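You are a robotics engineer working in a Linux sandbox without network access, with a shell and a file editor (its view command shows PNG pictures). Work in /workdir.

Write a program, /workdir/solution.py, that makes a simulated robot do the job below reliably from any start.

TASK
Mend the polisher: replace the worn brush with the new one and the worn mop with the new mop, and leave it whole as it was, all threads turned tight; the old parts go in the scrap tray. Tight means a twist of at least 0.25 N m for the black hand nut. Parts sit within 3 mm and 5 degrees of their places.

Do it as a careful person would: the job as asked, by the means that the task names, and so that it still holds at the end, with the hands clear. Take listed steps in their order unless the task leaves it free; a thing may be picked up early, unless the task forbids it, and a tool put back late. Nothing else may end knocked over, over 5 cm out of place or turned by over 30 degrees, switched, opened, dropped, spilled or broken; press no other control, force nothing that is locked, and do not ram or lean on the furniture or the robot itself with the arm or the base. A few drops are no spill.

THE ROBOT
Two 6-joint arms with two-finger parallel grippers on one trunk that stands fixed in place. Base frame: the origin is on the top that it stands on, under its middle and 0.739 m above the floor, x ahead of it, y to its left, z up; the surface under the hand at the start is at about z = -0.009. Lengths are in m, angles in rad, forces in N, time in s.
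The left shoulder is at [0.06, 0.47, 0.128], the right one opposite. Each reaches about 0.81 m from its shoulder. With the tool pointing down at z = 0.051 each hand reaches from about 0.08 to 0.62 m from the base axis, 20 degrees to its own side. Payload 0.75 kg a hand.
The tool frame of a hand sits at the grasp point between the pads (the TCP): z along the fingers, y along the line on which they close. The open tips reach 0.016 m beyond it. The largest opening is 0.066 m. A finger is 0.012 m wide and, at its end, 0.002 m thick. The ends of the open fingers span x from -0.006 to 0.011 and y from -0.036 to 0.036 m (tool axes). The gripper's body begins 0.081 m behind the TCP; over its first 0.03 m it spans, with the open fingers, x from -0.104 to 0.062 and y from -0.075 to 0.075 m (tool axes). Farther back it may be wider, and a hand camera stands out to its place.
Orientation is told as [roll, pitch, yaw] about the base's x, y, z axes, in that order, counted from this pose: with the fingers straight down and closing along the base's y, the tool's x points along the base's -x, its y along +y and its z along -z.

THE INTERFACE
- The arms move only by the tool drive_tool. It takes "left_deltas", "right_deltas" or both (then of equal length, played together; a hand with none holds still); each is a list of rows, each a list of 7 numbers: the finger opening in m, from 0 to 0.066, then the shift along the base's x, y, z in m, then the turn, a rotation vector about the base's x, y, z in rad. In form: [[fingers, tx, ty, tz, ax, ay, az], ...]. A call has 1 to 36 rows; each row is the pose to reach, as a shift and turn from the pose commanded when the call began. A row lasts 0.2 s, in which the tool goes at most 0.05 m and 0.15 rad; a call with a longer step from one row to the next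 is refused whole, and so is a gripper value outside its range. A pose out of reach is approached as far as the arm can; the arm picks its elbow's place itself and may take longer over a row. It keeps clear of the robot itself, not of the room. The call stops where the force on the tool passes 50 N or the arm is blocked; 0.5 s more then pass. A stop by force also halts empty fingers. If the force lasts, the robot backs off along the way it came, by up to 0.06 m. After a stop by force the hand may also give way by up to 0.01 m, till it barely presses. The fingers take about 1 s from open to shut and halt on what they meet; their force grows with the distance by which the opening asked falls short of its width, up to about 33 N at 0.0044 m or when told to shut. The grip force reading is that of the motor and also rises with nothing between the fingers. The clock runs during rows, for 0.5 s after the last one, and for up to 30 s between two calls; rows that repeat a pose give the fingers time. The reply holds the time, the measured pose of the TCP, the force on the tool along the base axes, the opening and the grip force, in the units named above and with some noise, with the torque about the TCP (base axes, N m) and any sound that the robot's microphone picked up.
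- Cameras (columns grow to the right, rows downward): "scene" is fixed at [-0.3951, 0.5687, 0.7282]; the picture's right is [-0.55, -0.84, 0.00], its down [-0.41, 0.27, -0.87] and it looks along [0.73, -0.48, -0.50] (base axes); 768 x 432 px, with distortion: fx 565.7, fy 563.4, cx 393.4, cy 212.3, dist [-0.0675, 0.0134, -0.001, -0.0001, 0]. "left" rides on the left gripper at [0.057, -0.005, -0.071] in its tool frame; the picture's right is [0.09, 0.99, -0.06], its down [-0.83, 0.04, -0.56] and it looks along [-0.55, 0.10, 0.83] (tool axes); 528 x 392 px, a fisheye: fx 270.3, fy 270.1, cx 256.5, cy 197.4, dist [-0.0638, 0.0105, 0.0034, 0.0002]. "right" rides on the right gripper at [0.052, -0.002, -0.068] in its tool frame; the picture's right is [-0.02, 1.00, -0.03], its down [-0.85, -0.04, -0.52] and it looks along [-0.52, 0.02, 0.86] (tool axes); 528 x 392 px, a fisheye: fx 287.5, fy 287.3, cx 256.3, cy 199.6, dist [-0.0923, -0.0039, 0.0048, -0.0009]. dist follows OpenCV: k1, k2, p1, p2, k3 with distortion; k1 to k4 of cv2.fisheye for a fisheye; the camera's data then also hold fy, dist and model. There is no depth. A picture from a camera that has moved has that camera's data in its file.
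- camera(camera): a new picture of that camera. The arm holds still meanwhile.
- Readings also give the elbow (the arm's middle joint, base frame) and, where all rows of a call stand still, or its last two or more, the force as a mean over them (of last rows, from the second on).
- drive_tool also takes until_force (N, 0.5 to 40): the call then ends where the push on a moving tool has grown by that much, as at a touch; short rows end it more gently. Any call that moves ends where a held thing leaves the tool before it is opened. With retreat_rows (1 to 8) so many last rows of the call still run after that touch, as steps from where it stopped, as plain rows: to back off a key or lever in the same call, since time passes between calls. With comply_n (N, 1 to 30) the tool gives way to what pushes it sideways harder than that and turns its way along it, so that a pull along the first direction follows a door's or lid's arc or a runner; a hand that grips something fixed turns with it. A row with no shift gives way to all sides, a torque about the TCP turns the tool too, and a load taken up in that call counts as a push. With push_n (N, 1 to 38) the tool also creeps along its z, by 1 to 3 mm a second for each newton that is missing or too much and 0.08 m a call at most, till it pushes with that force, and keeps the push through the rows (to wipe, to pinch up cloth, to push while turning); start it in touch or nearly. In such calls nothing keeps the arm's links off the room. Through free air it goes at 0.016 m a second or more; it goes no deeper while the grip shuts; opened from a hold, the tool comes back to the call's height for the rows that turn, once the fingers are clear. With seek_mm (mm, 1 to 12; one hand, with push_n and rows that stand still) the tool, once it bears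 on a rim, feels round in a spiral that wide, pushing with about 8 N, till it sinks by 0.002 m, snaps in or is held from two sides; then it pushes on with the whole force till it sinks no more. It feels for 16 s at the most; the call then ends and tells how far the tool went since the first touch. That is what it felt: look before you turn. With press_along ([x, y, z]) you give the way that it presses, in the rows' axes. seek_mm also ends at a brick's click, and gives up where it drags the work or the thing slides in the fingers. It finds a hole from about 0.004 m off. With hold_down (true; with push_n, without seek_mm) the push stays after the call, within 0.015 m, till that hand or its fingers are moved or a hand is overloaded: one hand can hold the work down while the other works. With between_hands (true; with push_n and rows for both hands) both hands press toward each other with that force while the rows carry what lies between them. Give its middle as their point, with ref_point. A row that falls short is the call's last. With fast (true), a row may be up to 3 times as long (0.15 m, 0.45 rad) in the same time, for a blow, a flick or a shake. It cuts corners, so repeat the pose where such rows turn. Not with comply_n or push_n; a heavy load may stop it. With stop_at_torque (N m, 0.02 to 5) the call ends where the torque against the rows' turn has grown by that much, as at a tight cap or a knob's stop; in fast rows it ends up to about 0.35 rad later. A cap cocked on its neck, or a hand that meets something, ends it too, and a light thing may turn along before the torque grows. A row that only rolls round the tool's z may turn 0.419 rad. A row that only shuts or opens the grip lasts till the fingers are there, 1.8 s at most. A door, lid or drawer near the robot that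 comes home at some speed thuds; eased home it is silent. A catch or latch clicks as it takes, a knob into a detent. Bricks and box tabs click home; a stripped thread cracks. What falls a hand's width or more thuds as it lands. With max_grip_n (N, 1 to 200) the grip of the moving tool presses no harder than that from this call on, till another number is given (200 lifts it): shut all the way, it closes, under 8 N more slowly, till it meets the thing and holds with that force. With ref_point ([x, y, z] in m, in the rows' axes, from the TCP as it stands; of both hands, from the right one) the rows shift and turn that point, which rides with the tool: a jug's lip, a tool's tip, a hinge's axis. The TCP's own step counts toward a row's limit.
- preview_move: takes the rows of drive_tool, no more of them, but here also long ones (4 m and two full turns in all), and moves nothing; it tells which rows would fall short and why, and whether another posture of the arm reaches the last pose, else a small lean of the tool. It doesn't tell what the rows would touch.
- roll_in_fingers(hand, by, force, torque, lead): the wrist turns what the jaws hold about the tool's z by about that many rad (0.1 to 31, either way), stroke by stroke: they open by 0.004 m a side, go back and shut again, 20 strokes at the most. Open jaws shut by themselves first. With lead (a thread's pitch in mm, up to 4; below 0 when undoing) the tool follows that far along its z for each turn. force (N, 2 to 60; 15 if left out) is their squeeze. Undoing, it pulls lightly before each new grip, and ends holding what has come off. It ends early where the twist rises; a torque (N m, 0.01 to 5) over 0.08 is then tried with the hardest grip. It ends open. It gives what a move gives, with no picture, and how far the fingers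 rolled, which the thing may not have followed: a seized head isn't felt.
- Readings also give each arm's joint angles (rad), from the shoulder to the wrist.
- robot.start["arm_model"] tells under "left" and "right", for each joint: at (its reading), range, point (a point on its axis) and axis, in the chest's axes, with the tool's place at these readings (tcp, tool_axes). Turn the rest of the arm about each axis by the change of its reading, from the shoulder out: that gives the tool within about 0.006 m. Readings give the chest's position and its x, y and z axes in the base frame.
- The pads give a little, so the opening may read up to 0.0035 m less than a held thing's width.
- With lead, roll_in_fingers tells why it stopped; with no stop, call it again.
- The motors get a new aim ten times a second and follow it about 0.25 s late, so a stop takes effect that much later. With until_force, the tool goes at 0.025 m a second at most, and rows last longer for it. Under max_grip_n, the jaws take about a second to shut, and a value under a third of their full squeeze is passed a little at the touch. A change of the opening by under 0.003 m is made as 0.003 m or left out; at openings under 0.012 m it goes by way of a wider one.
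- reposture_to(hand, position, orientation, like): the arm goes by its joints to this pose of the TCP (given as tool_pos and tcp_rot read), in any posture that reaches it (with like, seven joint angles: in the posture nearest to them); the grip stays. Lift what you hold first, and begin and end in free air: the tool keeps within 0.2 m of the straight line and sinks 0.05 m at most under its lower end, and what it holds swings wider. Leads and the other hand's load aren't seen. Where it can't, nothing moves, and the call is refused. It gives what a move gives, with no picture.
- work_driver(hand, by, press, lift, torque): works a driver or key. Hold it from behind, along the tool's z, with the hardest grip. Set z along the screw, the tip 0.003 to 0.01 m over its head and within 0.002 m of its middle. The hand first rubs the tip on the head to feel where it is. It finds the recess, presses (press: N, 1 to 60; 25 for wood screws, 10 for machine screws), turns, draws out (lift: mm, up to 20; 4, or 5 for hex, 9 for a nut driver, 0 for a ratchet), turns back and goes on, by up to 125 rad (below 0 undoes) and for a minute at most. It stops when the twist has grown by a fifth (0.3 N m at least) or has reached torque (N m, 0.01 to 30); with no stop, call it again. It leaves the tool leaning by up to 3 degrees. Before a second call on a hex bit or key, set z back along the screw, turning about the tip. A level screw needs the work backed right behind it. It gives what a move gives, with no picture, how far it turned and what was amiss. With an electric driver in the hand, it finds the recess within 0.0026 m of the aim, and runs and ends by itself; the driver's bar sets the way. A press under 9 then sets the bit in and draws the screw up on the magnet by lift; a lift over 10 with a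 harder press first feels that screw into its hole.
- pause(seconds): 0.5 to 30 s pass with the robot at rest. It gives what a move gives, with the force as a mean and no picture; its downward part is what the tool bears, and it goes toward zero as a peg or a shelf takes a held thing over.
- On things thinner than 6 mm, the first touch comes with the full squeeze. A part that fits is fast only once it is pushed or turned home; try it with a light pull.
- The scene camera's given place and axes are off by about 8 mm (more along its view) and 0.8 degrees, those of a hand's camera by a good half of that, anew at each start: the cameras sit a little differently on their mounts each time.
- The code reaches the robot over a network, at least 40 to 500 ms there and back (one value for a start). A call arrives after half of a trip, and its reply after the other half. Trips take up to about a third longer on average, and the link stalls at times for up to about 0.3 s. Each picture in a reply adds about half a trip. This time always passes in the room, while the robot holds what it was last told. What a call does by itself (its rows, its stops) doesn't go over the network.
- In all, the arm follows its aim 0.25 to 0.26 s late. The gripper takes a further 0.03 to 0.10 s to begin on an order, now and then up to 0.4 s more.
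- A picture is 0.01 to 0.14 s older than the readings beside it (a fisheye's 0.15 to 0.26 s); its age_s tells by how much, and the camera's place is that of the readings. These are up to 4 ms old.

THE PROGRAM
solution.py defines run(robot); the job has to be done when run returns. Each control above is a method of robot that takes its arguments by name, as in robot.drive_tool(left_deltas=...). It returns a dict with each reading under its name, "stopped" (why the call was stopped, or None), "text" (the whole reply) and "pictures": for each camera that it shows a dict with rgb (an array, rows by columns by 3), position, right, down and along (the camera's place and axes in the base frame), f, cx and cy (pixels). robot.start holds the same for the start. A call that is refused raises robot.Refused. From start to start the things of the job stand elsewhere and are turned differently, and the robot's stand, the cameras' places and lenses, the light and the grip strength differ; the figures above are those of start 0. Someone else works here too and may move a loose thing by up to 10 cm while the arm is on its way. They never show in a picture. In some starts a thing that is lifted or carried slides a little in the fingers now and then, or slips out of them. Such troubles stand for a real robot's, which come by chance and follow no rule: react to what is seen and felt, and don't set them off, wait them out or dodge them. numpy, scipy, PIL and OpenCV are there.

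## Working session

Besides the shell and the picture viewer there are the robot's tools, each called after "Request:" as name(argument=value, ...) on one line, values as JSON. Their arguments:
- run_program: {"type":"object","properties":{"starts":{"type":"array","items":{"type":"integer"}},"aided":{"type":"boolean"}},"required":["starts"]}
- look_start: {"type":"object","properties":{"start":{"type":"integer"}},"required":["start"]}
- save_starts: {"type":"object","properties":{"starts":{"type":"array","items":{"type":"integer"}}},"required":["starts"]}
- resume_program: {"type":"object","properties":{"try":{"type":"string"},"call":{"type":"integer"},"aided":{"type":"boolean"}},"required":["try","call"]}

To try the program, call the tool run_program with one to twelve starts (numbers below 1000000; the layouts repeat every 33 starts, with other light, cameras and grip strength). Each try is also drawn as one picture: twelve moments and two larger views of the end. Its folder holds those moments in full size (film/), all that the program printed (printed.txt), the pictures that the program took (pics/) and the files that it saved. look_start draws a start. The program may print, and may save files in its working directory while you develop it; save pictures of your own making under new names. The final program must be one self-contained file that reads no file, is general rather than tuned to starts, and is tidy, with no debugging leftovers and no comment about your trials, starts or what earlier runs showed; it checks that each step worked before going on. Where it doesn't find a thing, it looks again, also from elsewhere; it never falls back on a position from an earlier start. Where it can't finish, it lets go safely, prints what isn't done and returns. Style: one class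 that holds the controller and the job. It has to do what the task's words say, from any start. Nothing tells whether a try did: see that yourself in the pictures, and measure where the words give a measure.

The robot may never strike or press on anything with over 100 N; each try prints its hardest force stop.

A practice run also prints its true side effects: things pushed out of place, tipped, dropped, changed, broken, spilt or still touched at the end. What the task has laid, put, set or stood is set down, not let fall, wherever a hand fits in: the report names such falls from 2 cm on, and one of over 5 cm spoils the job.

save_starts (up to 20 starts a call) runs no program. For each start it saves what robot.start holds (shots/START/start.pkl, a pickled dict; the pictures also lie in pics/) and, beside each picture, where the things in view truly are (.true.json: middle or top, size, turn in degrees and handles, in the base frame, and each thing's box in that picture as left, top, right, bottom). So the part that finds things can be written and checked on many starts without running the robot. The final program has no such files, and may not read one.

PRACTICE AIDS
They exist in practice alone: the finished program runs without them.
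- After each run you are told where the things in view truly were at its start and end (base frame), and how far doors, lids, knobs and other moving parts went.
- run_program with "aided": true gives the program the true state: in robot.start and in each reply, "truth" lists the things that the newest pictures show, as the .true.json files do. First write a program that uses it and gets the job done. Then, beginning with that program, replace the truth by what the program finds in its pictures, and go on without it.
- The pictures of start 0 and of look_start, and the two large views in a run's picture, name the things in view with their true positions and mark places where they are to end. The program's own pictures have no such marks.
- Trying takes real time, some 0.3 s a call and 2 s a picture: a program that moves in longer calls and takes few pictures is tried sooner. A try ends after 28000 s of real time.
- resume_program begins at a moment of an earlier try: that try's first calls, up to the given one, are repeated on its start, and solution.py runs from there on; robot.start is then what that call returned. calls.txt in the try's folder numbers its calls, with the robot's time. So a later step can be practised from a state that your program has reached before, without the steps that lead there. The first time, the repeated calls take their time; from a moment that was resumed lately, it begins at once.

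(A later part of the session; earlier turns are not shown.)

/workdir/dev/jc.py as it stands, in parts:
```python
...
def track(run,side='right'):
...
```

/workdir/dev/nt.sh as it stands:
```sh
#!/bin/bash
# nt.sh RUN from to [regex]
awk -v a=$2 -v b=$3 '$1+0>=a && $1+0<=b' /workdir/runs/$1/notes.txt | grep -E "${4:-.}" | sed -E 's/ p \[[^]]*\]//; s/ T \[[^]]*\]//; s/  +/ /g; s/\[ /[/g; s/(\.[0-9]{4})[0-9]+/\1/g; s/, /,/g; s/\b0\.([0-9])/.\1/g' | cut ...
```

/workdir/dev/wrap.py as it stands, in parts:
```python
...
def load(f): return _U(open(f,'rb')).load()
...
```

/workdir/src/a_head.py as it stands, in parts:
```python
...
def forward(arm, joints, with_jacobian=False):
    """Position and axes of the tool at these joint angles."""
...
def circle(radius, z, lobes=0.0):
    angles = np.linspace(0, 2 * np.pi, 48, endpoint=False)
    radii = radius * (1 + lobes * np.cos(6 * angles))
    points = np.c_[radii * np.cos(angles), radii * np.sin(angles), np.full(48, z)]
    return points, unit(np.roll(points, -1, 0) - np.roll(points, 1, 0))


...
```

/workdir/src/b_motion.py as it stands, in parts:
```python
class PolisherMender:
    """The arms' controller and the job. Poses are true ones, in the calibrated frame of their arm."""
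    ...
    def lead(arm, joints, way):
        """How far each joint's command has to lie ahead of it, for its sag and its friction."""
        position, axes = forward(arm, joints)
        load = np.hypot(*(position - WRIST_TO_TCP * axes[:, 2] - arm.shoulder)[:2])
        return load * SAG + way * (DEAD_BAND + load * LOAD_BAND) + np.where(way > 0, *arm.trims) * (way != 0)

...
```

```bash
cd /workdir && python3 - <<'E'
import sys; sys.path.insert(0,'dev')
from ov import *
L=load('runs/023_start4/log.pkl')
for n,name,kw,r,st in L['log']:
    if n in (25,26,47,48,52,53,54,55,56,57,58,63,64,65,66):
        print(n,name,list(kw)[:1],st[3:6],r.get('right_tool_pos'),r.get('right_elbow'),r.get('right_joint angles'),r.get('stopped'))
        if n==47: print(np.array(kw['right_deltas']).round(3)[:,1:]); print(r['text'][:400]); print([ (t['name'],t['centre'],t.get('size')) for t in r['truth']])
print(L['state']['right'].shoulder)
E
cp runs/023_start4/pics/000_scene.png m1.png
```

```text
25 drive_tool ['right_deltas'] ['route', 'travel', 'rest'] [0.2739, -0.3653, 0.3003] [0.0131, -0.4923, 0.43] [0.436, -0.365, 0.0, 1.698, 0.023, 1.82, 0.049] None
26 drive_tool ['left_deltas'] ['route', 'line', 'calibrate_round'] [0.2739, -0.3653, 0.3003] [0.0131, -0.4923, 0.43] [0.436, -0.365, 0.0, 1.698, 0.023, 1.82, 0.049] None
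47 drive_tool ['right_deltas'] ['route', 'travel', 'views_from'] [0.2537, -0.3374, 0.2778] [0.0108, -0.5021, 0.4278] [0.581, -0.387, 0.0, 1.792, 0.024, 1.751, 0.065] stopped in row 4 (right hand): the arm was blocked (upper arm on something outside); the commanded pose is now the measured one
[[-0.015  0.022 -0.013  0.005 -0.008  0.091]
 [-0.029  0.043 -0.027  0.006 -0.007  0.185]
 [-0.042  0.066 -0.044 -0.005  0.009  0.279]
 [-0.058  0.088 -0.058 -0.006  0.009  0.373]
 [-0.073  0.109 -0.071 -0.006  0.009  0.466]
 [-0.088  0.131 -0.084 -0.006  0.009  0.567]
 [-0.102  0.152 -0.097 -0.006  0.008  0.66 ]
 [-0.116  0.177 -0.106  0.007 -0.004  0.754]
 [-0.131  0.199 -0.119  0.009 -0.005  0.848]
 [-0.131  0.199 -0.119  0.009 -0.005  0.848]]
t: 65.9
left_tool_pos: [0.2812, 0.3722, 0.3011]
left_tcp_rot: [0.026, 0.0, -0.393]
left_wrist_force: [1.4, -1.1, 2.5]
left_ft_torque: [-0.04, 0.08, -0.02]
left_finger_gap: 0.066
left_grip_force: 0.1
left_joint angles: [0.438, -0.358, 0.0, 1.691, -0.028, 1.81, 0.038]
left_elbow: [0.0148, 0.4909, 0.4299]
right_tool_pos: [0.2537, -0.3374, 0.2778]
right_tcp_rot: [0.023, 0.018, 0.518]
right_wrist_forceTraceback (most recent call last):
  File "<stdin>", line 7, in <module>
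KeyError: 'centre'
```

View /workdir/m1.png

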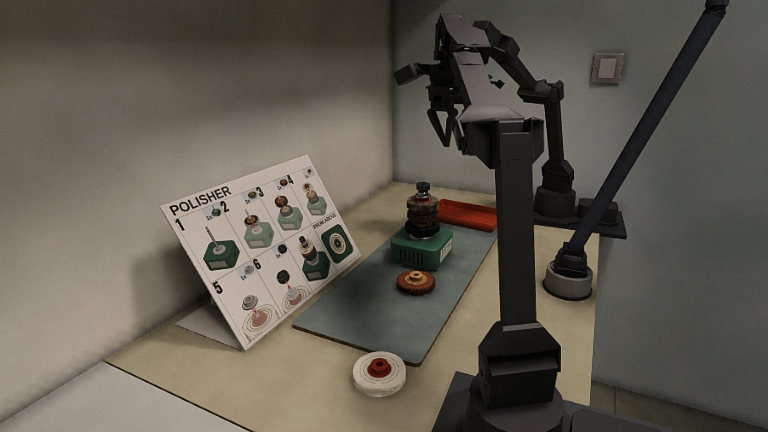

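```bash
cd /workdir && python3 - <<'E'
import sys,json; sys.path.insert(0,'dev')
from ov import *
L=load('runs/023_start4/log.pkl')
E=np.array([(n,*r['right_elbow'],*r['right_joint angles'][:2]) for n,name,kw,r,st in L['log'] if 'right_elbow' in r and 'right_deltas' in kw])
print(E[np.argsort(E[:,2])[:12]])
for n,name,kw,r,st in L['log']:
    if n in range(47,60): print(n,st[2:6],r.get('right_elbow'),r.get('right_tool_pos'),r.get('right_wrist_force'))
    if n==47: print([l for l in r['text'].split('\n') if not l.startswith(('left','right','t:','chest'))]); print([t['name'] for t in r['truth']])
c=json.load(open('runs/023_start4/pics/000_scene.json')); print(c)
d=np.array(c['along'])+np.array(c['right'])*(607-c['cx'])/c['f']*1.012+np.array(c['down'])*(68-c['cy'])/c['f']*1.012; p=np.array(c['position'])
for y in(-.55,-.59,-.65): print(p+d*(y-p[1])/d[1])
import glob
for r in sorted(glob.glob('runs/02[03]_*')+glob.glob('runs/019_*')):
    L=load(r+'/log.pkl'); E=np.array([r_['right_elbow'] for n,name,kw,r_,st in L['log'] if 'right_elbow' in r_]); print(r,E[E[:,1].argmin()])
E
cat shots/4/pics/000_scene.true.json | head -c 1500
```

```text
[[281.       0.018   -0.5031   0.429    0.67    -0.374 ]
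 [ 52.       0.0108  -0.5021   0.4278   0.579   -0.387 ]
 [ 53.       0.0108  -0.5021   0.4278   0.579   -0.387 ]
 [ 47.       0.0108  -0.5021   0.4278   0.581   -0.387 ]
 [ 55.       0.013   -0.5012   0.429    0.579   -0.382 ]
 [ 25.       0.0131  -0.4923   0.43     0.436   -0.365 ]
 [705.       0.0141  -0.4919   0.43     0.443   -0.363 ]
 [387.       0.0151  -0.4911   0.4302   0.438   -0.36  ]
 [ 56.       0.0158  -0.4909   0.4302   0.44    -0.358 ]
 [298.       0.0159  -0.4899   0.4301   0.436   -0.354 ]
 [257.       0.028   -0.4882   0.4319   0.506   -0.316 ]
 [258.       0.028   -0.4882   0.4319   0.513   -0.316 ]]
47 ['follow', 'route', 'travel', 'views_from'] [0.0108, -0.5021, 0.4278] [0.2537, -0.3374, 0.2778] [-1.5, -2.4, -5.4]
['the right upper arm leant on something, up to 59 N', 'hardest press of base, trunk or arm so far: 59 N', 'stops so far: 1', 'stopped in row 4 (right hand): the arm was blocked (upper arm on something outside); the commanded pose is now the measured one']
['black disc brush', 'new brush', 'new mop', 'steel flange', 'black hand nut', 'worn brush', 'worn mop', 'scrap', 'scrap tray', 'shoe polisher', 'polisher leaflet', 'polisher work board']
48 ['let_go', 'free_hands', 'attempt', 'mend'] [0.0108, -0.5021, 0.4278] [0.2533, -0.3371, 0.2786] [-3.7, -2.7, -6.0]
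49 ['let_go', 'free_hands', 'attempt', 'mend'] [0.0108, -0.5021, 0.4278] [0.2533, -0.3371, 0.2786] [-4.6, -1.4, -6.7]
50 ['follow', 'route', 'line', 'let_go'] [0.0108, -0.5021, 0.4278] [0.2533, -0.3371, 0.2786] [-2.8, -2.9, -7.1]
51 ['follow', 'route', 'travel', 'rest'] [0.0108, -0.5021, 0.4278] [0.2533, -0.3371, 0.2786] [-4.6, -1.9, -6.8]
52 ['let_go', 'free_hands', 'attempt', 'mend'] [0.0108, -0.5021, 0.4278] [0.2537, -0.337, 0.2798] [4.0, 3.1, -4.2]
53 ['let_go', 'free_hands', 'attempt', 'mend'] [0.0108, -0.5021, 0.4278] [0.2538, -0.3369, 0.2801] [4.9, 2.9, -4.1]
54 ['route', 'line', 'let_go', 'free_hands'] [0.0108, -0.5021, 0.4278] [0.2541, -0.3373, 0.2801] [2.5, 0.4, 1.6]
55 ['follow', 'route', 'line', 'let_go'] [0.013, -0.5012, 0.429] [0.253, -0.3368, 0.2892] [-4.9, -2.8, -7.6]
56 ['follow', 'route', 'travel', 'rest'] [0.0158, -0.4909, 0.4302] [0.2754, -0.3629, 0.2989] [-5.5, -2.8, -7.3]
57 ['follow', 'route', 'travel', 'views_from'] [0.187, -0.2809, 0.3319] [0.3611, -0.0116, 0.2448] [-11.5, -16.0, -9.2]
58 ['follow', 'roll', 'views_from', 'on_spindle'] [0.1882, -0.2789, 0.3289] [0.3618, -0.0108, 0.2454] [-9.1, -15.0, -8.1]
59 ['views_from', 'on_spindle', 'attempt', 'mend'] None None None
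{'position': [0.0452, 0.9273, 0.5098], 'right': [-0.9266, -0.376, 0.0], 'down': [-0.1431, 0.3525, -0.9248], 'along': [0.3478, -0.8569, -0.3804], 'f': 418.9, 'cx': 401.5, 'cy': 215.4, 'fy': 418.6, 'dist': [-0.0396, 0.0232, -0.0003, 0.0004, 0], 'model': 'radial', 'age_s': 0.112}
[-0.0322 -0.55    0.4453]
[-0.0343 -0.59    0.4435]
[-0.0374 -0.65    0.4409]
runs/019_start0 [ 0.0141 -0.4921  0.4301]
runs/019_start17 [-0.002  -0.5089  0.4251]
runs/019_start22 [ 0.0011 -0.5102  0.4262]
runs/019_start8 [ 0.0169 -0.5051  0.4288]
runs/020_start1 [ 0.011 -0.5    0.428]
runs/020_start2 [-0.009 -0.504  0.424]
runs/023_start10 [ 0.014 -0.492  0.43 ]
runs/023_start11 [ 0.008  -0.4949  0.4279]
runs/023_start12 [ 0.0149 -0.4921  0.43  ]
runs/023_start13 [ 0.016  -0.4912  0.4302]
runs/023_start3 [ 0.0159 -0.4909  0.4301]
runs/023_start4 [ 0.018  -0.5031  0.429 ]
runs/023_start7 [ 0.0128 -0.4922  0.429 ]
runs/023_start9 [ 0.0129 -0.492   0.429 ]
{"time_s": 0.0, "things": [{"name": "black disc brush", "centre": [0.361, -0.009, 0.097], "size": [0.09, 0.09, 0.032], "yaw": -93.0, "tilt": 0, "foot_top_z": [0.081, 0.113], "box": [405, 220, 440, 237]}, {"name": "new brush", "centre": [0.324, 0.136, 0.02], "size": [0.09, 0.09, 0.032], "yaw": 80.0, "tilt": 0, "foot_top_z": [0.004, 0.036], "box": [396, 270, 436, 297]}, {"name": "new mop", "centre": [0.285, 0.419, 0.009], "size": [0.089, 0.089, 0.028], "yaw": 98.0, "tilt": 0, "foot_top_z": [-0.005, 0.023], "box": [353, 351, 406, 397]}, {"name": "steel flange", "centre": [0.361, -0.009, 0.179], "size": [0.04, 0.04, 0.011], "yaw": -93.0, "tilt": 0, "foot_top_z": [0.174, 0.185], "box": [415, 191, 431, 198]}, {"name": "black hand nut", "centre": [0.361, -0.009, 0.196], "size": [0.034, 0.032, 0.018], "yaw": 22.0, "tilt": 0, "foot_top_z": [0.187, 0.205], "box":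 [416, 182, 430, 192]}, {"name": "worn brush", "centre": [0.361, -0.009, 0.129], "size": [0.079, 0.079, 0.032], "yaw": -93.0, "tilt": 0, "foot_top_z": [0.113, 0.145], "box": [407, 209, 438, 223]}, {"name": "worn mop", "centre": [0.361, -0.009, 0.159], "size": [0.079, 0.079, 0.028], "yaw": -93.0, "tilt": 0, "foot_top_z": [0.145, 0.174], "box": [407, 196, 439, 212]}, {"name": "scrap", "top": [0.32, -0.308, 0.008], "size": [0.136, 0.222], "yaw": 82.0}, {"name": "shoe polisher", "centre": [0.361, -0.009, 0.101], "size": [0.141, 0.132, 0.195], "yaw": -93.0, "tilt": 0, "foot_top_z": [0.004, 0.199], "box": [390, 227, 453, 270]}, {"nam
```

```bash
cd /workdir && python3 - <<'E'
import json,numpy as np,cv2
c=json.load(open('runs/023_start4/pics/000_scene.json'))
def ray(c,u,v):
    K=np.array([[c['f'],0,c['cx']],[0,c['fy'],c['cy']],[0,0,1]]); x,y=cv2.undistortPoints(np.array([[[u,v]]],float),K,np.array(c['dist'],float))[0,0]
    return np.array(c['position']),np.array(c['along'])+np.array(c['right'])*x+np.array(c['down'])*y
for uv in[(395,181),(500,188),(530,191)]:
    p,d=ray(c,*uv); print(p+d*(-.005-p[2])/d[2])
ims=[]
for s in range(33):
    c=json.load(open(f'shots/{s}/pics/000_scene.json')); im=cv2.imread(f'shots/{s}/pics/000_scene.png'); im=(255*(im/255.)**.7).astype(np.uint8)
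    K=np.array([[c['f'],0,c['cx']],[0,c['fy'],c['cy']],[0,0,1]]); R=np.array([c['right'],c['down'],c['along']])
    for y,col in((-.55,(0,0,255)),(-.6,(0,255,0))):
        P=np.array([[x,y,-.008] for x in np.linspace(.15,.55,9)]); q=cv2.projectPoints((P-c['position'])@R.T,np.zeros(3),np.zeros(3),K,np.array(c['dist'],float))[0][:,0]
        for a in q: cv2.circle(im,tuple(a.astype(int)),2,col,-1)
    im=cv2.resize(im,(384,216),interpolation=cv2.INTER_AREA); cv2.putText(im,str(s),(5,20),0,.7,(255,255,255),2); ims.append(im)
ims+=[ims[0]*0]*2
cv2.imwrite('m1.png',np.vstack([np.hstack(ims[i:i+5]) for i in range(0,35,5)]))
E
```

```text
[ 0.67764759 -0.5610893  -0.005     ]
[ 0.26878615 -0.63211588 -0.005     ]
[ 0.15719889 -0.6395136  -0.005     ]
```

View /workdir/m1.png

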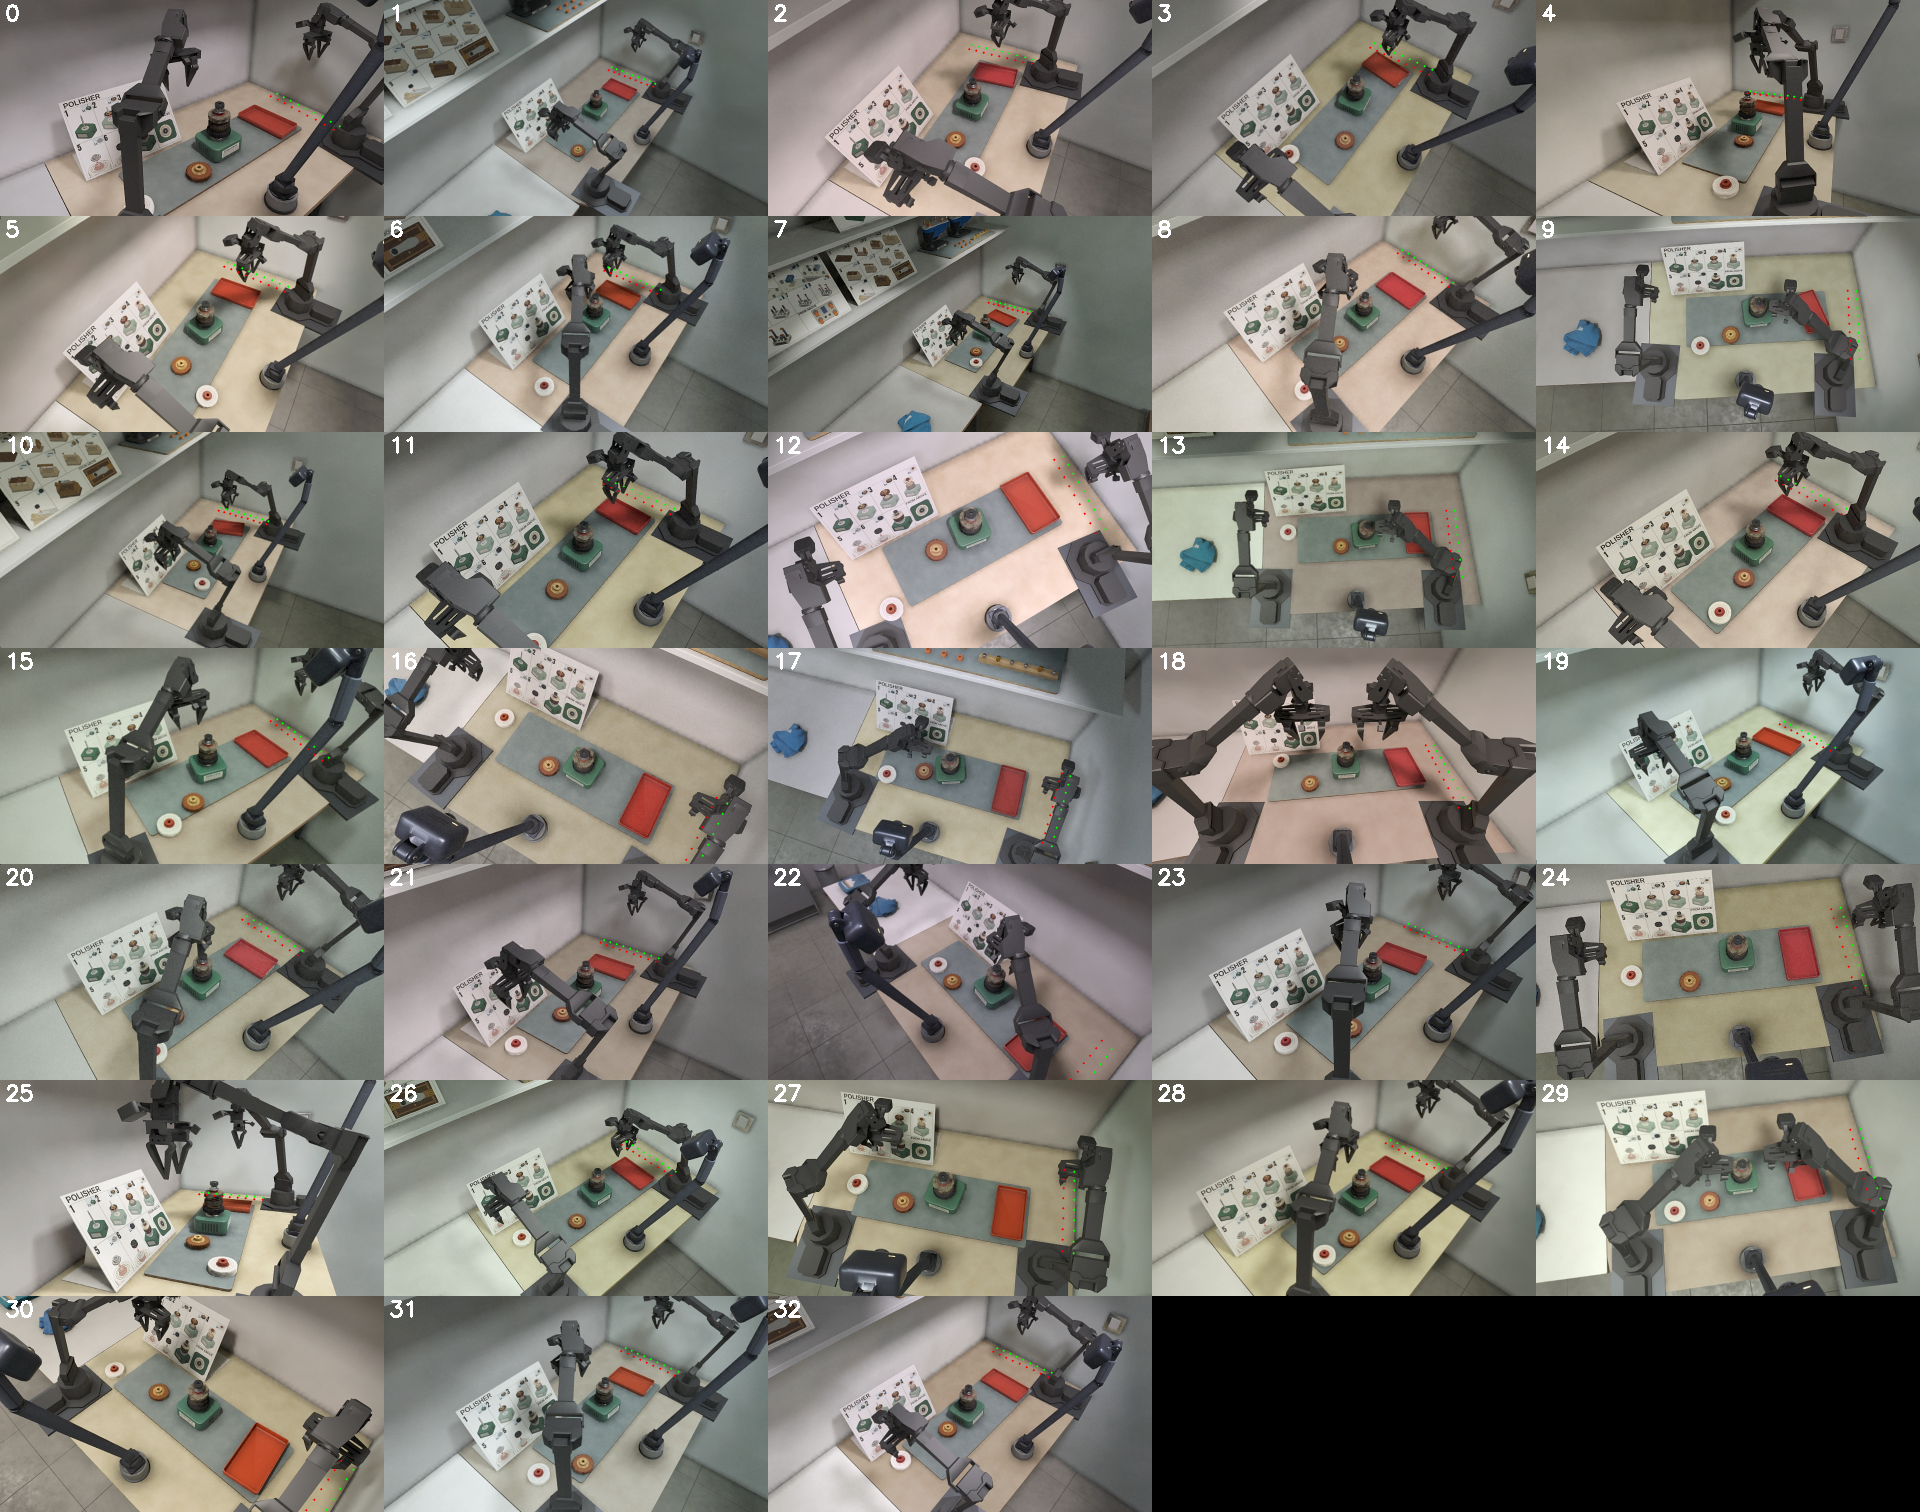

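```bash
cd /workdir && ls runs/023_start4/film; python3 - <<'E'
import json,numpy as np,cv2
c=json.load(open('runs/023_start4/pics/000_scene.json')); im=cv2.imread('runs/023_start4/pics/000_scene.png'); im=cv2.resize((255*(im/255.)**.6).astype(np.uint8),None,fx=3,fy=3,interpolation=cv2.INTER_CUBIC)
K=np.array([[c['f'],0,c['cx']],[0,c['fy'],c['cy']],[0,0,1]]); R=np.array([c['right'],c['down'],c['along']])
def P(p,col):
    q=cv2.projectPoints((np.array(p,float).reshape(-1,3)-c['position'])@R.T,np.zeros(3),np.zeros(3),K,np.array(c['dist'],float))[0][:,0]
    for a in q: cv2.circle(im,tuple((a*3+1).astype(int)),3,col,-1)
for y,col in((-.55,(0,0,255)),(-.6,(0,255,0)),(-.65,(255,0,0))): P([[x,y,-.005] for x in np.linspace(-.1,.7,17)],col)
P([[.06,-.47,.128],[.06,-.47,0],[.0179,-.47,.431]],(0,255,255))
cv2.imwrite('m1.png',im[:850,1050:2150])
E
```

```text
00_0s.png
01_44s.png
02_86s.png
03_112s.png
04_164s.png
05_230s.png
06_320s.png
07_443s.png
08_607s.png
09_709s.png
10_832s.png
11_929s.png
```

View /workdir/m1.png

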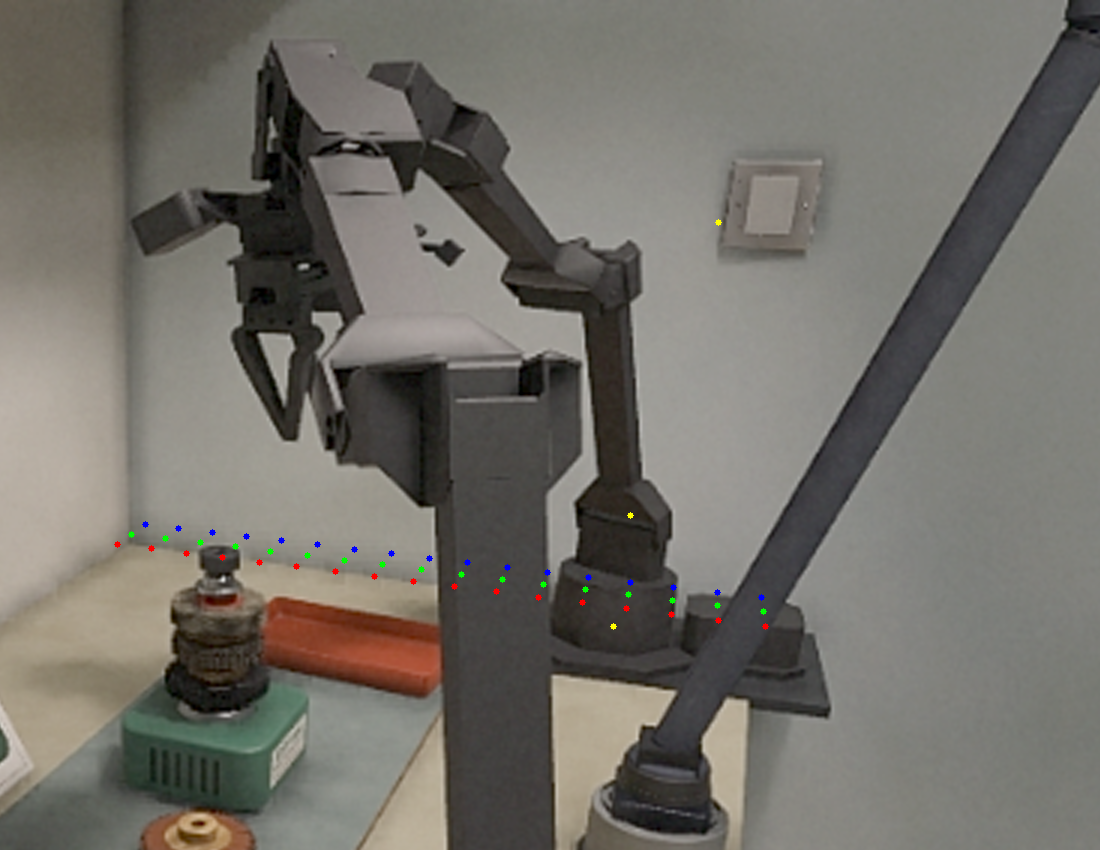

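```bash
cd /workdir && python3 - <<'E'
import sys,glob; sys.path.insert(0,'dev')
from ov import *
for r in sorted(glob.glob('runs/02[0-3]_*')+glob.glob('runs/019_*')):
    L=load(r+'/log.pkl'); seen={}
    for n,name,kw,x,st in L['log']:
        if name=='camera': continue
        for l in x['text'].split('\n'):
            if not l.startswith(('left','right','t:','chest','stops so far','hardest','stopped')): seen.setdefault(l[:90],[]).append(n)
    print(r,{k:v[:4] for k,v in seen.items()})
E
dev/nt.sh 023_start9 540 800 'stroke|tighten|TROUB|STOP' | cut -c1-150
```

```text
runs/019_start0 {}
runs/019_start17 {}
runs/019_start22 {}
runs/019_start8 {}
runs/020_start1 {}
runs/020_start2 {}
runs/021_start1 {}
runs/022_start1 {}
runs/022_start6 {}
runs/023_start10 {}
runs/023_start11 {}
runs/023_start12 {}
runs/023_start13 {}
runs/023_start3 {}
runs/023_start4 {'the right upper arm leant on something, up to 59 N': [47], 'the right upper arm leant on something, up to 14 N': [48], 'the right upper arm leant on something, up to 13 N': [52], 'the right upper arm leant on something, up to 24 N': [53], 'the right upper arm leant on something, up to 26 N': [54, 281], 'the right upper arm leant on something, up to 15 N': [55], 'the right upper arm leant on something, up to 39 N': [283]}
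runs/023_start7 {}
runs/023_start9 {}
562 803.5 stroke 2.40 twist .05 q6 1.19 rise 6.8 pol -80.0 F [-.9 .3 7. ] gap .0343 [.363,-.042,.221] [.211,.23] 21.0 0
572 816.5 stroke 2.40 twist .04 q6 1.19 rise 6.3 pol -80.0 F [7.5 10.8 16.2] gap .0347 [.363,-.042,.22] [.21,.23] -120.0 0
582 833.0 stroke 5.80 twist .03 q6 2.89 rise 5.5 pol -80.0 F [-4.3 -6.1 .5] gap .0312 [.364,-.042,.219] [.209,.228] -78.0 0
593 851.0 stroke 5.80 twist .04 q6 2.89 rise 4.0 pol -80.0 F [9.3 13.3 15.1] gap .0312 [.364,-.042,.217] [.208,.227] -42.0 0
603 870.2 stroke 5.80 twist .15 q6 2.88 rise 3.2 pol -80.0 F [-11.8 -15.9 -.9] gap .0312 [.364,-.041,.216] [.206,.226] -6.0 0
614 888.8 stroke 5.80 twist .12 q6 2.89 rise 1.7 pol -80.0 F [-12. -15.4 -.1] gap .0316 [.364,-.041,.215] [.205,.224] 30.0 0
623 904.3 stroke 5.80 twist .12 q6 2.88 rise .6 pol -80.0 F [-10.3 -13.8 .6] gap .0343 [.364,-.041,.213] [.204,.223] 66.0 0
632 917.4 STOP stopped in row 3 (right hand): the torque grew by the amount asked; the commanded pose is now the measured one ['drive','follow','follo
632 917.4 stroke 5.80 twist -.06 q6 -2.30 rise -.2 pol -80.0 F [-3.6 -5. -.3] gap .0347 [.364,-.041,.213] [.203,.223] 40.0 0
643 930.0 tighten twist .11 q6 .008 lag .017 pol -80.0 F [8.2 10.9 25.8] gap .0355 [.364,-.041,.213] [.203,.223] 40.0 0
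644 931.1 tighten twist .26 q6 .012 lag .032 pol -80.0 F [-1.3 -1.7 18.4] gap .0355 [.364,-.041,.213] [.203,.223] 40.0 0
645 932.2 tighten twist .01 q6 .054 lag .011 pol -80.0 F [5.9 7.3 25.6] gap .0347 [.364,-.041,.213] [.203,.223] 40.0 0
646 933.3 tighten twist .09 q6 .069 lag .016 pol -80.0 F [-7. -9. 13.5] gap .0347 [.364,-.041,.213] [.203,.223] 40.0 0
655 944.3 STOP stopped in row 2 (right hand): the torque grew by the amount asked; the commanded pose is now the measured one ['drive','follow','follo
655 944.3 stroke 5.80 twist -.16 q6 -2.84 rise -.2 pol -80.0 F [-.1 -.6 .4] gap .0331 [.364,-.041,.213] [.203,.223] 40.0 0
665 956.5 tighten twist .11 q6 -.002 lag .020 pol -80.0 F [9.1 12.4 26.4] gap .0355 [.364,-.041,.213] [.203,.223] 40.0 0
666 957.6 tighten twist .26 q6 .003 lag .034 pol -80.0 F [8.5 10.7 27. ] gap .0355 [.364,-.041,.213] [.203,.223] 40.0 0
667 958.8 tighten twist .03 q6 .040 lag .017 pol -80.0 F [-1.4 -1.5 18.3] gap .0351 [.364,-.041,.213] [.203,.223] 40.0 0
668 959.9 tighten twist .11 q6 .063 lag .014 pol -80.0 F [-7.3 -12.4 11.2] gap .0347 [.364,-.041,.213] [.203,.223] 40.0 0
676 969.9 STOP stopped in row 2 (right hand): the torque grew by the amount asked; the commanded pose is now the measured one ['drive','follow','follo
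676 969.9 stroke 5.80 twist -.27 q6 -2.81 rise -.3 pol -80.0 F [-2. -1.7 -1.9] gap .0343 [.362,-.041,.213] [.204,.223] 41.0 0
686 981.6 tighten twist .12 q6 .001 lag .020 pol -78.0 F [7.9 11. 26.2] gap .0351 [.361,-.04,.213] [.203,.223] 42.0 0
687 982.7 tighten twist .19 q6 .008 lag .032 pol -78.0 F [8.2 11. 27.2] gap .0351 [.361,-.04,.213] [.203,.223] 42.0 0
688 983.8 tighten twist .27 q6 .025 lag .036 pol -78.0 F [.4 1.5 20.6] gap .0351 [.361,-.04,.213] [.203,.223] 42.0 0
689 984.9 tighten twist .09 q6 .066 lag .015 pol -78.0 F [-9.4 -12.6 10.4] gap .0347 [.361,-.04,.213] [.203,.223] 42.0 0
700 998.0 STOP stopped in row 2 (right hand): the torque grew by the amount asked; the commanded pose is now the measured one ['drive','follow','follo
700 998.0 stroke 5.80 twist -.17 q6 -2.82 rise -.4 pol -74.0 F [-5.2 -4.3 -5. ] gap .0343 [.354,-.039,.214] [.204,.224] 41.0 1
705 1003.5 TROUBLE the nut isn't on the spindle
746 1058.3 STOP stopped in row 2 (right hand): the torque grew by the amount asked; the commanded pose is now the measured one ['drive','follow','foll
746 1058.3 stroke 5.80 twist -.29 q6 -2.74 rise -.2 pol -79.0 F [-6.8 -10.1 -3.4] gap .0347 [.341,-.028,.213] [.203,.223] 28.0 0
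757 1071.1 tighten twist .14 q6 .000 lag .023 pol -79.0 F [-7.8 -13. 7.7] gap .0347 [.341,-.028,.213] [.203,.223] 28.0 0
758 1072.2 tighten twist .39 q6 .003 lag .040 pol -79.0 F [-6.9 -11.2 7. ] gap .0347 [.341,-.028,.213] [.203,.223] 28.0 0
759 1073.3 tighten twist .57 q6 .007 lag .056 pol -79.0 F [-7.1 -13.8 6.6] gap .0347 [.341,-.028,.213] [.203,.223] 28.0 0
760 1074.4 tighten twist .55 q6 .012 lag .071 pol -79.0 F [4.6 4.4 20.3] gap .0347 [.341,-.028,.213] [.203,.223] 27.0 0
768 1082.3 tighten twist .16 q6 -.000 lag .022 pol -79.0 F [-2.6 -4.6 13.7] gap .0351 [.341,-.028,.213] [.203,.223] 27.0 0
769 1083.4 tighten twist .38 q6 .002 lag .039 pol -79.0 F [-7.6 -12. 7.7] gap .0351 [.341,-.028,.213] [.203,.223] 27.0 0
770 1084.5 tighten twist .53 q6 .005 lag .056 pol -79.0 F [.5 -1.4 13.9] gap .0351 [.341,-.028,.213] [.203,.223] 27.0 0
771 1085.7 tighten twist .65 q6 .012 lag .070 pol -79.0 F [-1.4 -5.4 12.6] gap .0351 [.341,-.028,.213] [.203,.223] 27.0 0
```

```bash
cd /workdir && cat > dev/nu.py <<'E'
# hand relative to the nut per call: nu.py RUN a b [regex on caller]
import sys,re; sys.path.insert(0,'/workdir/dev')
from jc import *
run=sys.argv[1]; a,out=track(run); L=load(f'/workdir/runs/{run}/log.pkl'); I=lambda x:np.round(np.nan_to_num(x)*1e3).astype(int)
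v=[v for v in L['views'] if v['by'][-1]=='face_nut'][1]; off=v['spindle'][:2]-v['truth']['black hand nut']['centre'][:2]
v0=v; nut=None
for o in out:
    for t in o.r['truth']:
        if t['name']=='black hand nut': nut=t
    if int(sys.argv[2])<=o.n<=int(sys.argv[3]) and re.search(sys.argv[4] if len(sys.argv)>4 else '.',' '.join(o.st)):
        p,R=forward(a,o.q+a.offsets); c=np.array(nut['centre'])+np.r_[off,0]; pc,Rc=forward(a,o.qc+a.offsets-PolisherMender.lead(a,o.q,np.zeros(6)))
        print(o.n,o.by[:5].ljust(5),'nut',I(R.T@(c-p)),'pull',I(pc-p),'q6 %.3f'%o.q[5],'gap %.1f'%(o.r['right_finger_gap']*1e3),'N',o.r['right_grip_force'],'tw %.2f'%(-np.dot(o.r['right_ft_torque'],R[:,2])),int(nut['yaw']),'q3 %.2f lean %.0f'%(o.q[2],np.degrees(np.arccos(-R[2,2]))))
E
python3 dev/nu.py 023_start9 628 670 | sed -E 's/  +/ /g; s/\[ /[/g'; python3 dev/nu.py 023_start9 755 772 tighten | sed -E 's/  +/ /g; s/\[ /[/g'
```

```text
628 shift nut [0 0 11] pull [-2 -2 7] q6 -0.002 gap 48.4 N 0.0 tw -0.01 66 q3 0.59 lean 3
629 roll nut [1 0 10] pull [-1 -1 8] q6 -2.901 gap 48.4 N 0.0 tw -0.02 66 q3 0.63 lean 3
630 set_f nut [2 1 10] pull [-1 -1 8] q6 -2.904 gap 35.5 N 12.1 tw 0.02 66 q3 0.63 lean 3
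631 bear nut [2 1 10] pull [0 0 -14] q6 -2.904 gap 35.5 N 12.3 tw -0.05 66 q3 0.63 lean 3
632 roll nut [3 0 7] pull [0 0 0] q6 -2.298 gap 34.7 N 7.6 tw -0.07 40 q3 0.64 lean 3
633 bear nut [3 0 7] pull [0 0 0] q6 -2.300 gap 34.3 N 10.7 tw -0.12 40 q3 0.64 lean 3
634 set_f nut [1 1 12] pull [0 0 0] q6 -2.309 gap 47.6 N 0.1 tw -0.04 40 q3 0.63 lean 3
635 comma nut [1 3 11] pull [-1 -1 0] q6 -2.308 gap 47.6 N 0.0 tw -0.04 40 q3 0.63 lean 4
636 roll nut [1 -2 13] pull [-1 -1 -2] q6 -0.003 gap 47.6 N 0.1 tw 0.05 40 q3 0.62 lean 4
638 shift nut [1 -2 10] pull [-2 -2 8] q6 -0.003 gap 47.6 N 0.0 tw -0.01 40 q3 0.65 lean 4
639 centr nut [-1 -2 11] pull [0 -2 7] q6 0.003 gap 47.6 N 0.0 tw 0.02 40 q3 0.65 lean 3
640 centr nut [0 -1 11] pull [0 -2 7] q6 0.003 gap 47.6 N 0.2 tw -0.01 40 q3 0.65 lean 4
641 set_f nut [0 -1 11] pull [0 -2 7] q6 0.004 gap 35.5 N 30.9 tw -0.01 40 q3 0.65 lean 4
642 bear nut [0 -1 11] pull [0 -1 -28] q6 0.005 gap 35.5 N 30.7 tw 0.01 40 q3 0.67 lean 4
643 roll nut [0 -1 11] pull [0 0 -28] q6 0.008 gap 35.5 N 31.0 tw 0.12 40 q3 0.67 lean 4
644 roll nut [0 -1 11] pull [0 -1 -28] q6 0.012 gap 35.5 N 31.4 tw 0.25 40 q3 0.67 lean 4
645 roll nut [0 -1 10] pull [0 -1 -27] q6 0.054 gap 34.7 N 31.0 tw 0.03 40 q3 0.65 lean 4
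646 roll nut [-1 -1 10] pull [0 -1 -27] q6 0.069 gap 34.7 N 31.4 tw 0.07 40 q3 0.65 lean 3
647 bear nut [-1 -1 10] pull [0 0 0] q6 0.071 gap 34.7 N 31.5 tw 0.01 40 q3 0.62 lean 3
648 set_f nut [0 -1 12] pull [-1 0 -2] q6 0.071 gap 47.6 N 0.1 tw 0.01 40 q3 0.62 lean 3
649 roll nut [2 -1 8] pull [-2 -2 1] q6 0.002 gap 47.6 N 0.1 tw 0.01 40 q3 0.63 lean 3
651 centr nut [0 -1 3] pull [-2 -2 7] q6 -0.003 gap 47.6 N 0.1 tw -0.00 40 q3 0.64 lean 2
652 roll nut [1 1 3] pull [-1 -2 7] q6 -2.901 gap 47.6 N 0.1 tw -0.05 40 q3 0.65 lean 2
653 set_f nut [1 1 3] pull [-2 -1 7] q6 -2.901 gap 33.5 N 11.7 tw 0.07 40 q3 0.65 lean 2
654 bear nut [1 1 3] pull [0 -1 -14] q6 -2.901 gap 33.5 N 11.6 tw -0.03 40 q3 0.65 lean 2
655 roll nut [1 1 0] pull [0 0 0] q6 -2.841 gap 33.1 N 7.8 tw -0.16 40 q3 0.65 lean 2
656 bear nut [1 1 0] pull [0 0 0] q6 -2.841 gap 33.1 N 10.6 tw -0.00 40 q3 0.65 lean 2
657 set_f nut [1 1 2] pull [0 0 0] q6 -2.846 gap 48.0 N 0.1 tw -0.02 40 q3 0.65 lean 2
658 comma nut [0 1 2] pull [-1 -1 0] q6 -2.847 gap 48.0 N 0.0 tw -0.00 40 q3 0.65 lean 3
659 roll nut [1 -1 5] pull [-1 -1 -3] q6 -0.005 gap 48.0 N 0.0 tw 0.04 40 q3 0.64 lean 3
661 shift nut [2 -1 10] pull [0 0 -4] q6 -0.004 gap 48.0 N 0.0 tw -0.02 40 q3 0.60 lean 3
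662 centr nut [0 -1 10] pull [0 1 -4] q6 -0.003 gap 48.0 N 0.0 tw 0.01 40 q3 0.60 lean 3
663 set_f nut [-1 -1 10] pull [1 1 -4] q6 -0.003 gap 35.5 N 30.6 tw -0.04 40 q3 0.60 lean 2
664 bear nut [0 -1 10] pull [0 -1 -28] q6 -0.003 gap 35.5 N 31.3 tw -0.02 40 q3 0.61 lean 3
665 roll nut [0 -1 10] pull [0 0 -28] q6 -0.002 gap 35.5 N 30.3 tw 0.12 40 q3 0.61 lean 3
666 roll nut [0 -1 10] pull [0 0 -28] q6 0.003 gap 35.5 N 30.7 tw 0.27 40 q3 0.61 lean 3
667 roll nut [-1 -1 9] pull [0 0 -27] q6 0.040 gap 35.1 N 29.8 tw 0.02 40 q3 0.62 lean 3
668 roll nut [-1 -1 9] pull [0 0 -27] q6 0.063 gap 34.7 N 28.6 tw 0.09 40 q3 0.62 lean 2
669 bear nut [-1 -1 9] pull [0 0 0] q6 0.065 gap 34.7 N 30.0 tw -0.05 40 q3 0.61 lean 2
670 set_f nut [0 -1 9] pull [0 -1 0] q6 0.065 gap 48.0 N 0.1 tw 0.02 40 q3 0.61 lean 3
755 set_f nut [-1 0 12] pull [-3 -1 5] q6 0.002 gap 35.1 N 31.2 tw 0.02 28 q3 0.68 lean 3
756 bear nut [-1 0 12] pull [1 1 -21] q6 0.000 gap 35.1 N 30.9 tw 0.04 28 q3 0.69 lean 4
757 roll nut [-1 0 12] pull [1 1 -21] q6 0.000 gap 34.7 N 31.1 tw 0.12 28 q3 0.68 lean 3
758 roll nut [-1 0 12] pull [1 1 -21] q6 0.003 gap 34.7 N 31.2 tw 0.37 28 q3 0.68 lean 3
759 roll nut [-1 0 12] pull [1 1 -21] q6 0.007 gap 34.7 N 31.2 tw 0.56 28 q3 0.67 lean 3
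760 roll nut [-1 0 12] pull [1 1 -21] q6 0.012 gap 34.7 N 30.9 tw 0.57 27 q3 0.66 lean 3
761 bear nut [-1 0 12] pull [0 0 0] q6 0.015 gap 35.1 N 30.5 tw -0.02 27 q3 0.67 lean 3
762 set_f nut [0 0 11] pull [-1 -1 2] q6 0.014 gap 48.0 N 0.1 tw 0.01 27 q3 0.67 lean 3
763 roll nut [-1 0 13] pull [0 0 -1] q6 0.001 gap 48.0 N 0.1 tw -0.02 27 q3 0.66 lean 3
765 centr nut [1 0 14] pull [0 0 -1] q6 0.000 gap 48.0 N 0.1 tw -0.02 27 q3 0.66 lean 4
766 set_f nut [1 0 14] pull [0 0 -1] q6 0.001 gap 35.1 N 30.9 tw -0.03 27 q3 0.66 lean 4
767 bear nut [1 -1 13] pull [1 0 -21] q6 -0.000 gap 35.1 N 31.2 tw -0.01 27 q3 0.67 lean 4
768 roll nut [1 -1 13] pull [1 0 -21] q6 -0.000 gap 35.1 N 31.1 tw 0.15 27 q3 0.67 lean 4
769 roll nut [1 -1 13] pull [1 1 -21] q6 0.002 gap 35.1 N 31.2 tw 0.36 27 q3 0.66 lean 4
770 roll nut [1 -1 13] pull [1 0 -21] q6 0.005 gap 35.1 N 30.9 tw 0.53 27 q3 0.66 lean 4
771 roll nut [1 -1 13] pull [1 1 -21] q6 0.012 gap 35.1 N 30.8 tw 0.65 27 q3 0.67 lean 4
772 bear nut [1 0 13] pull [0 0 0] q6 0.014 gap 35.1 N 30.9 tw 0.03 27 q3 0.68 lean 4
```

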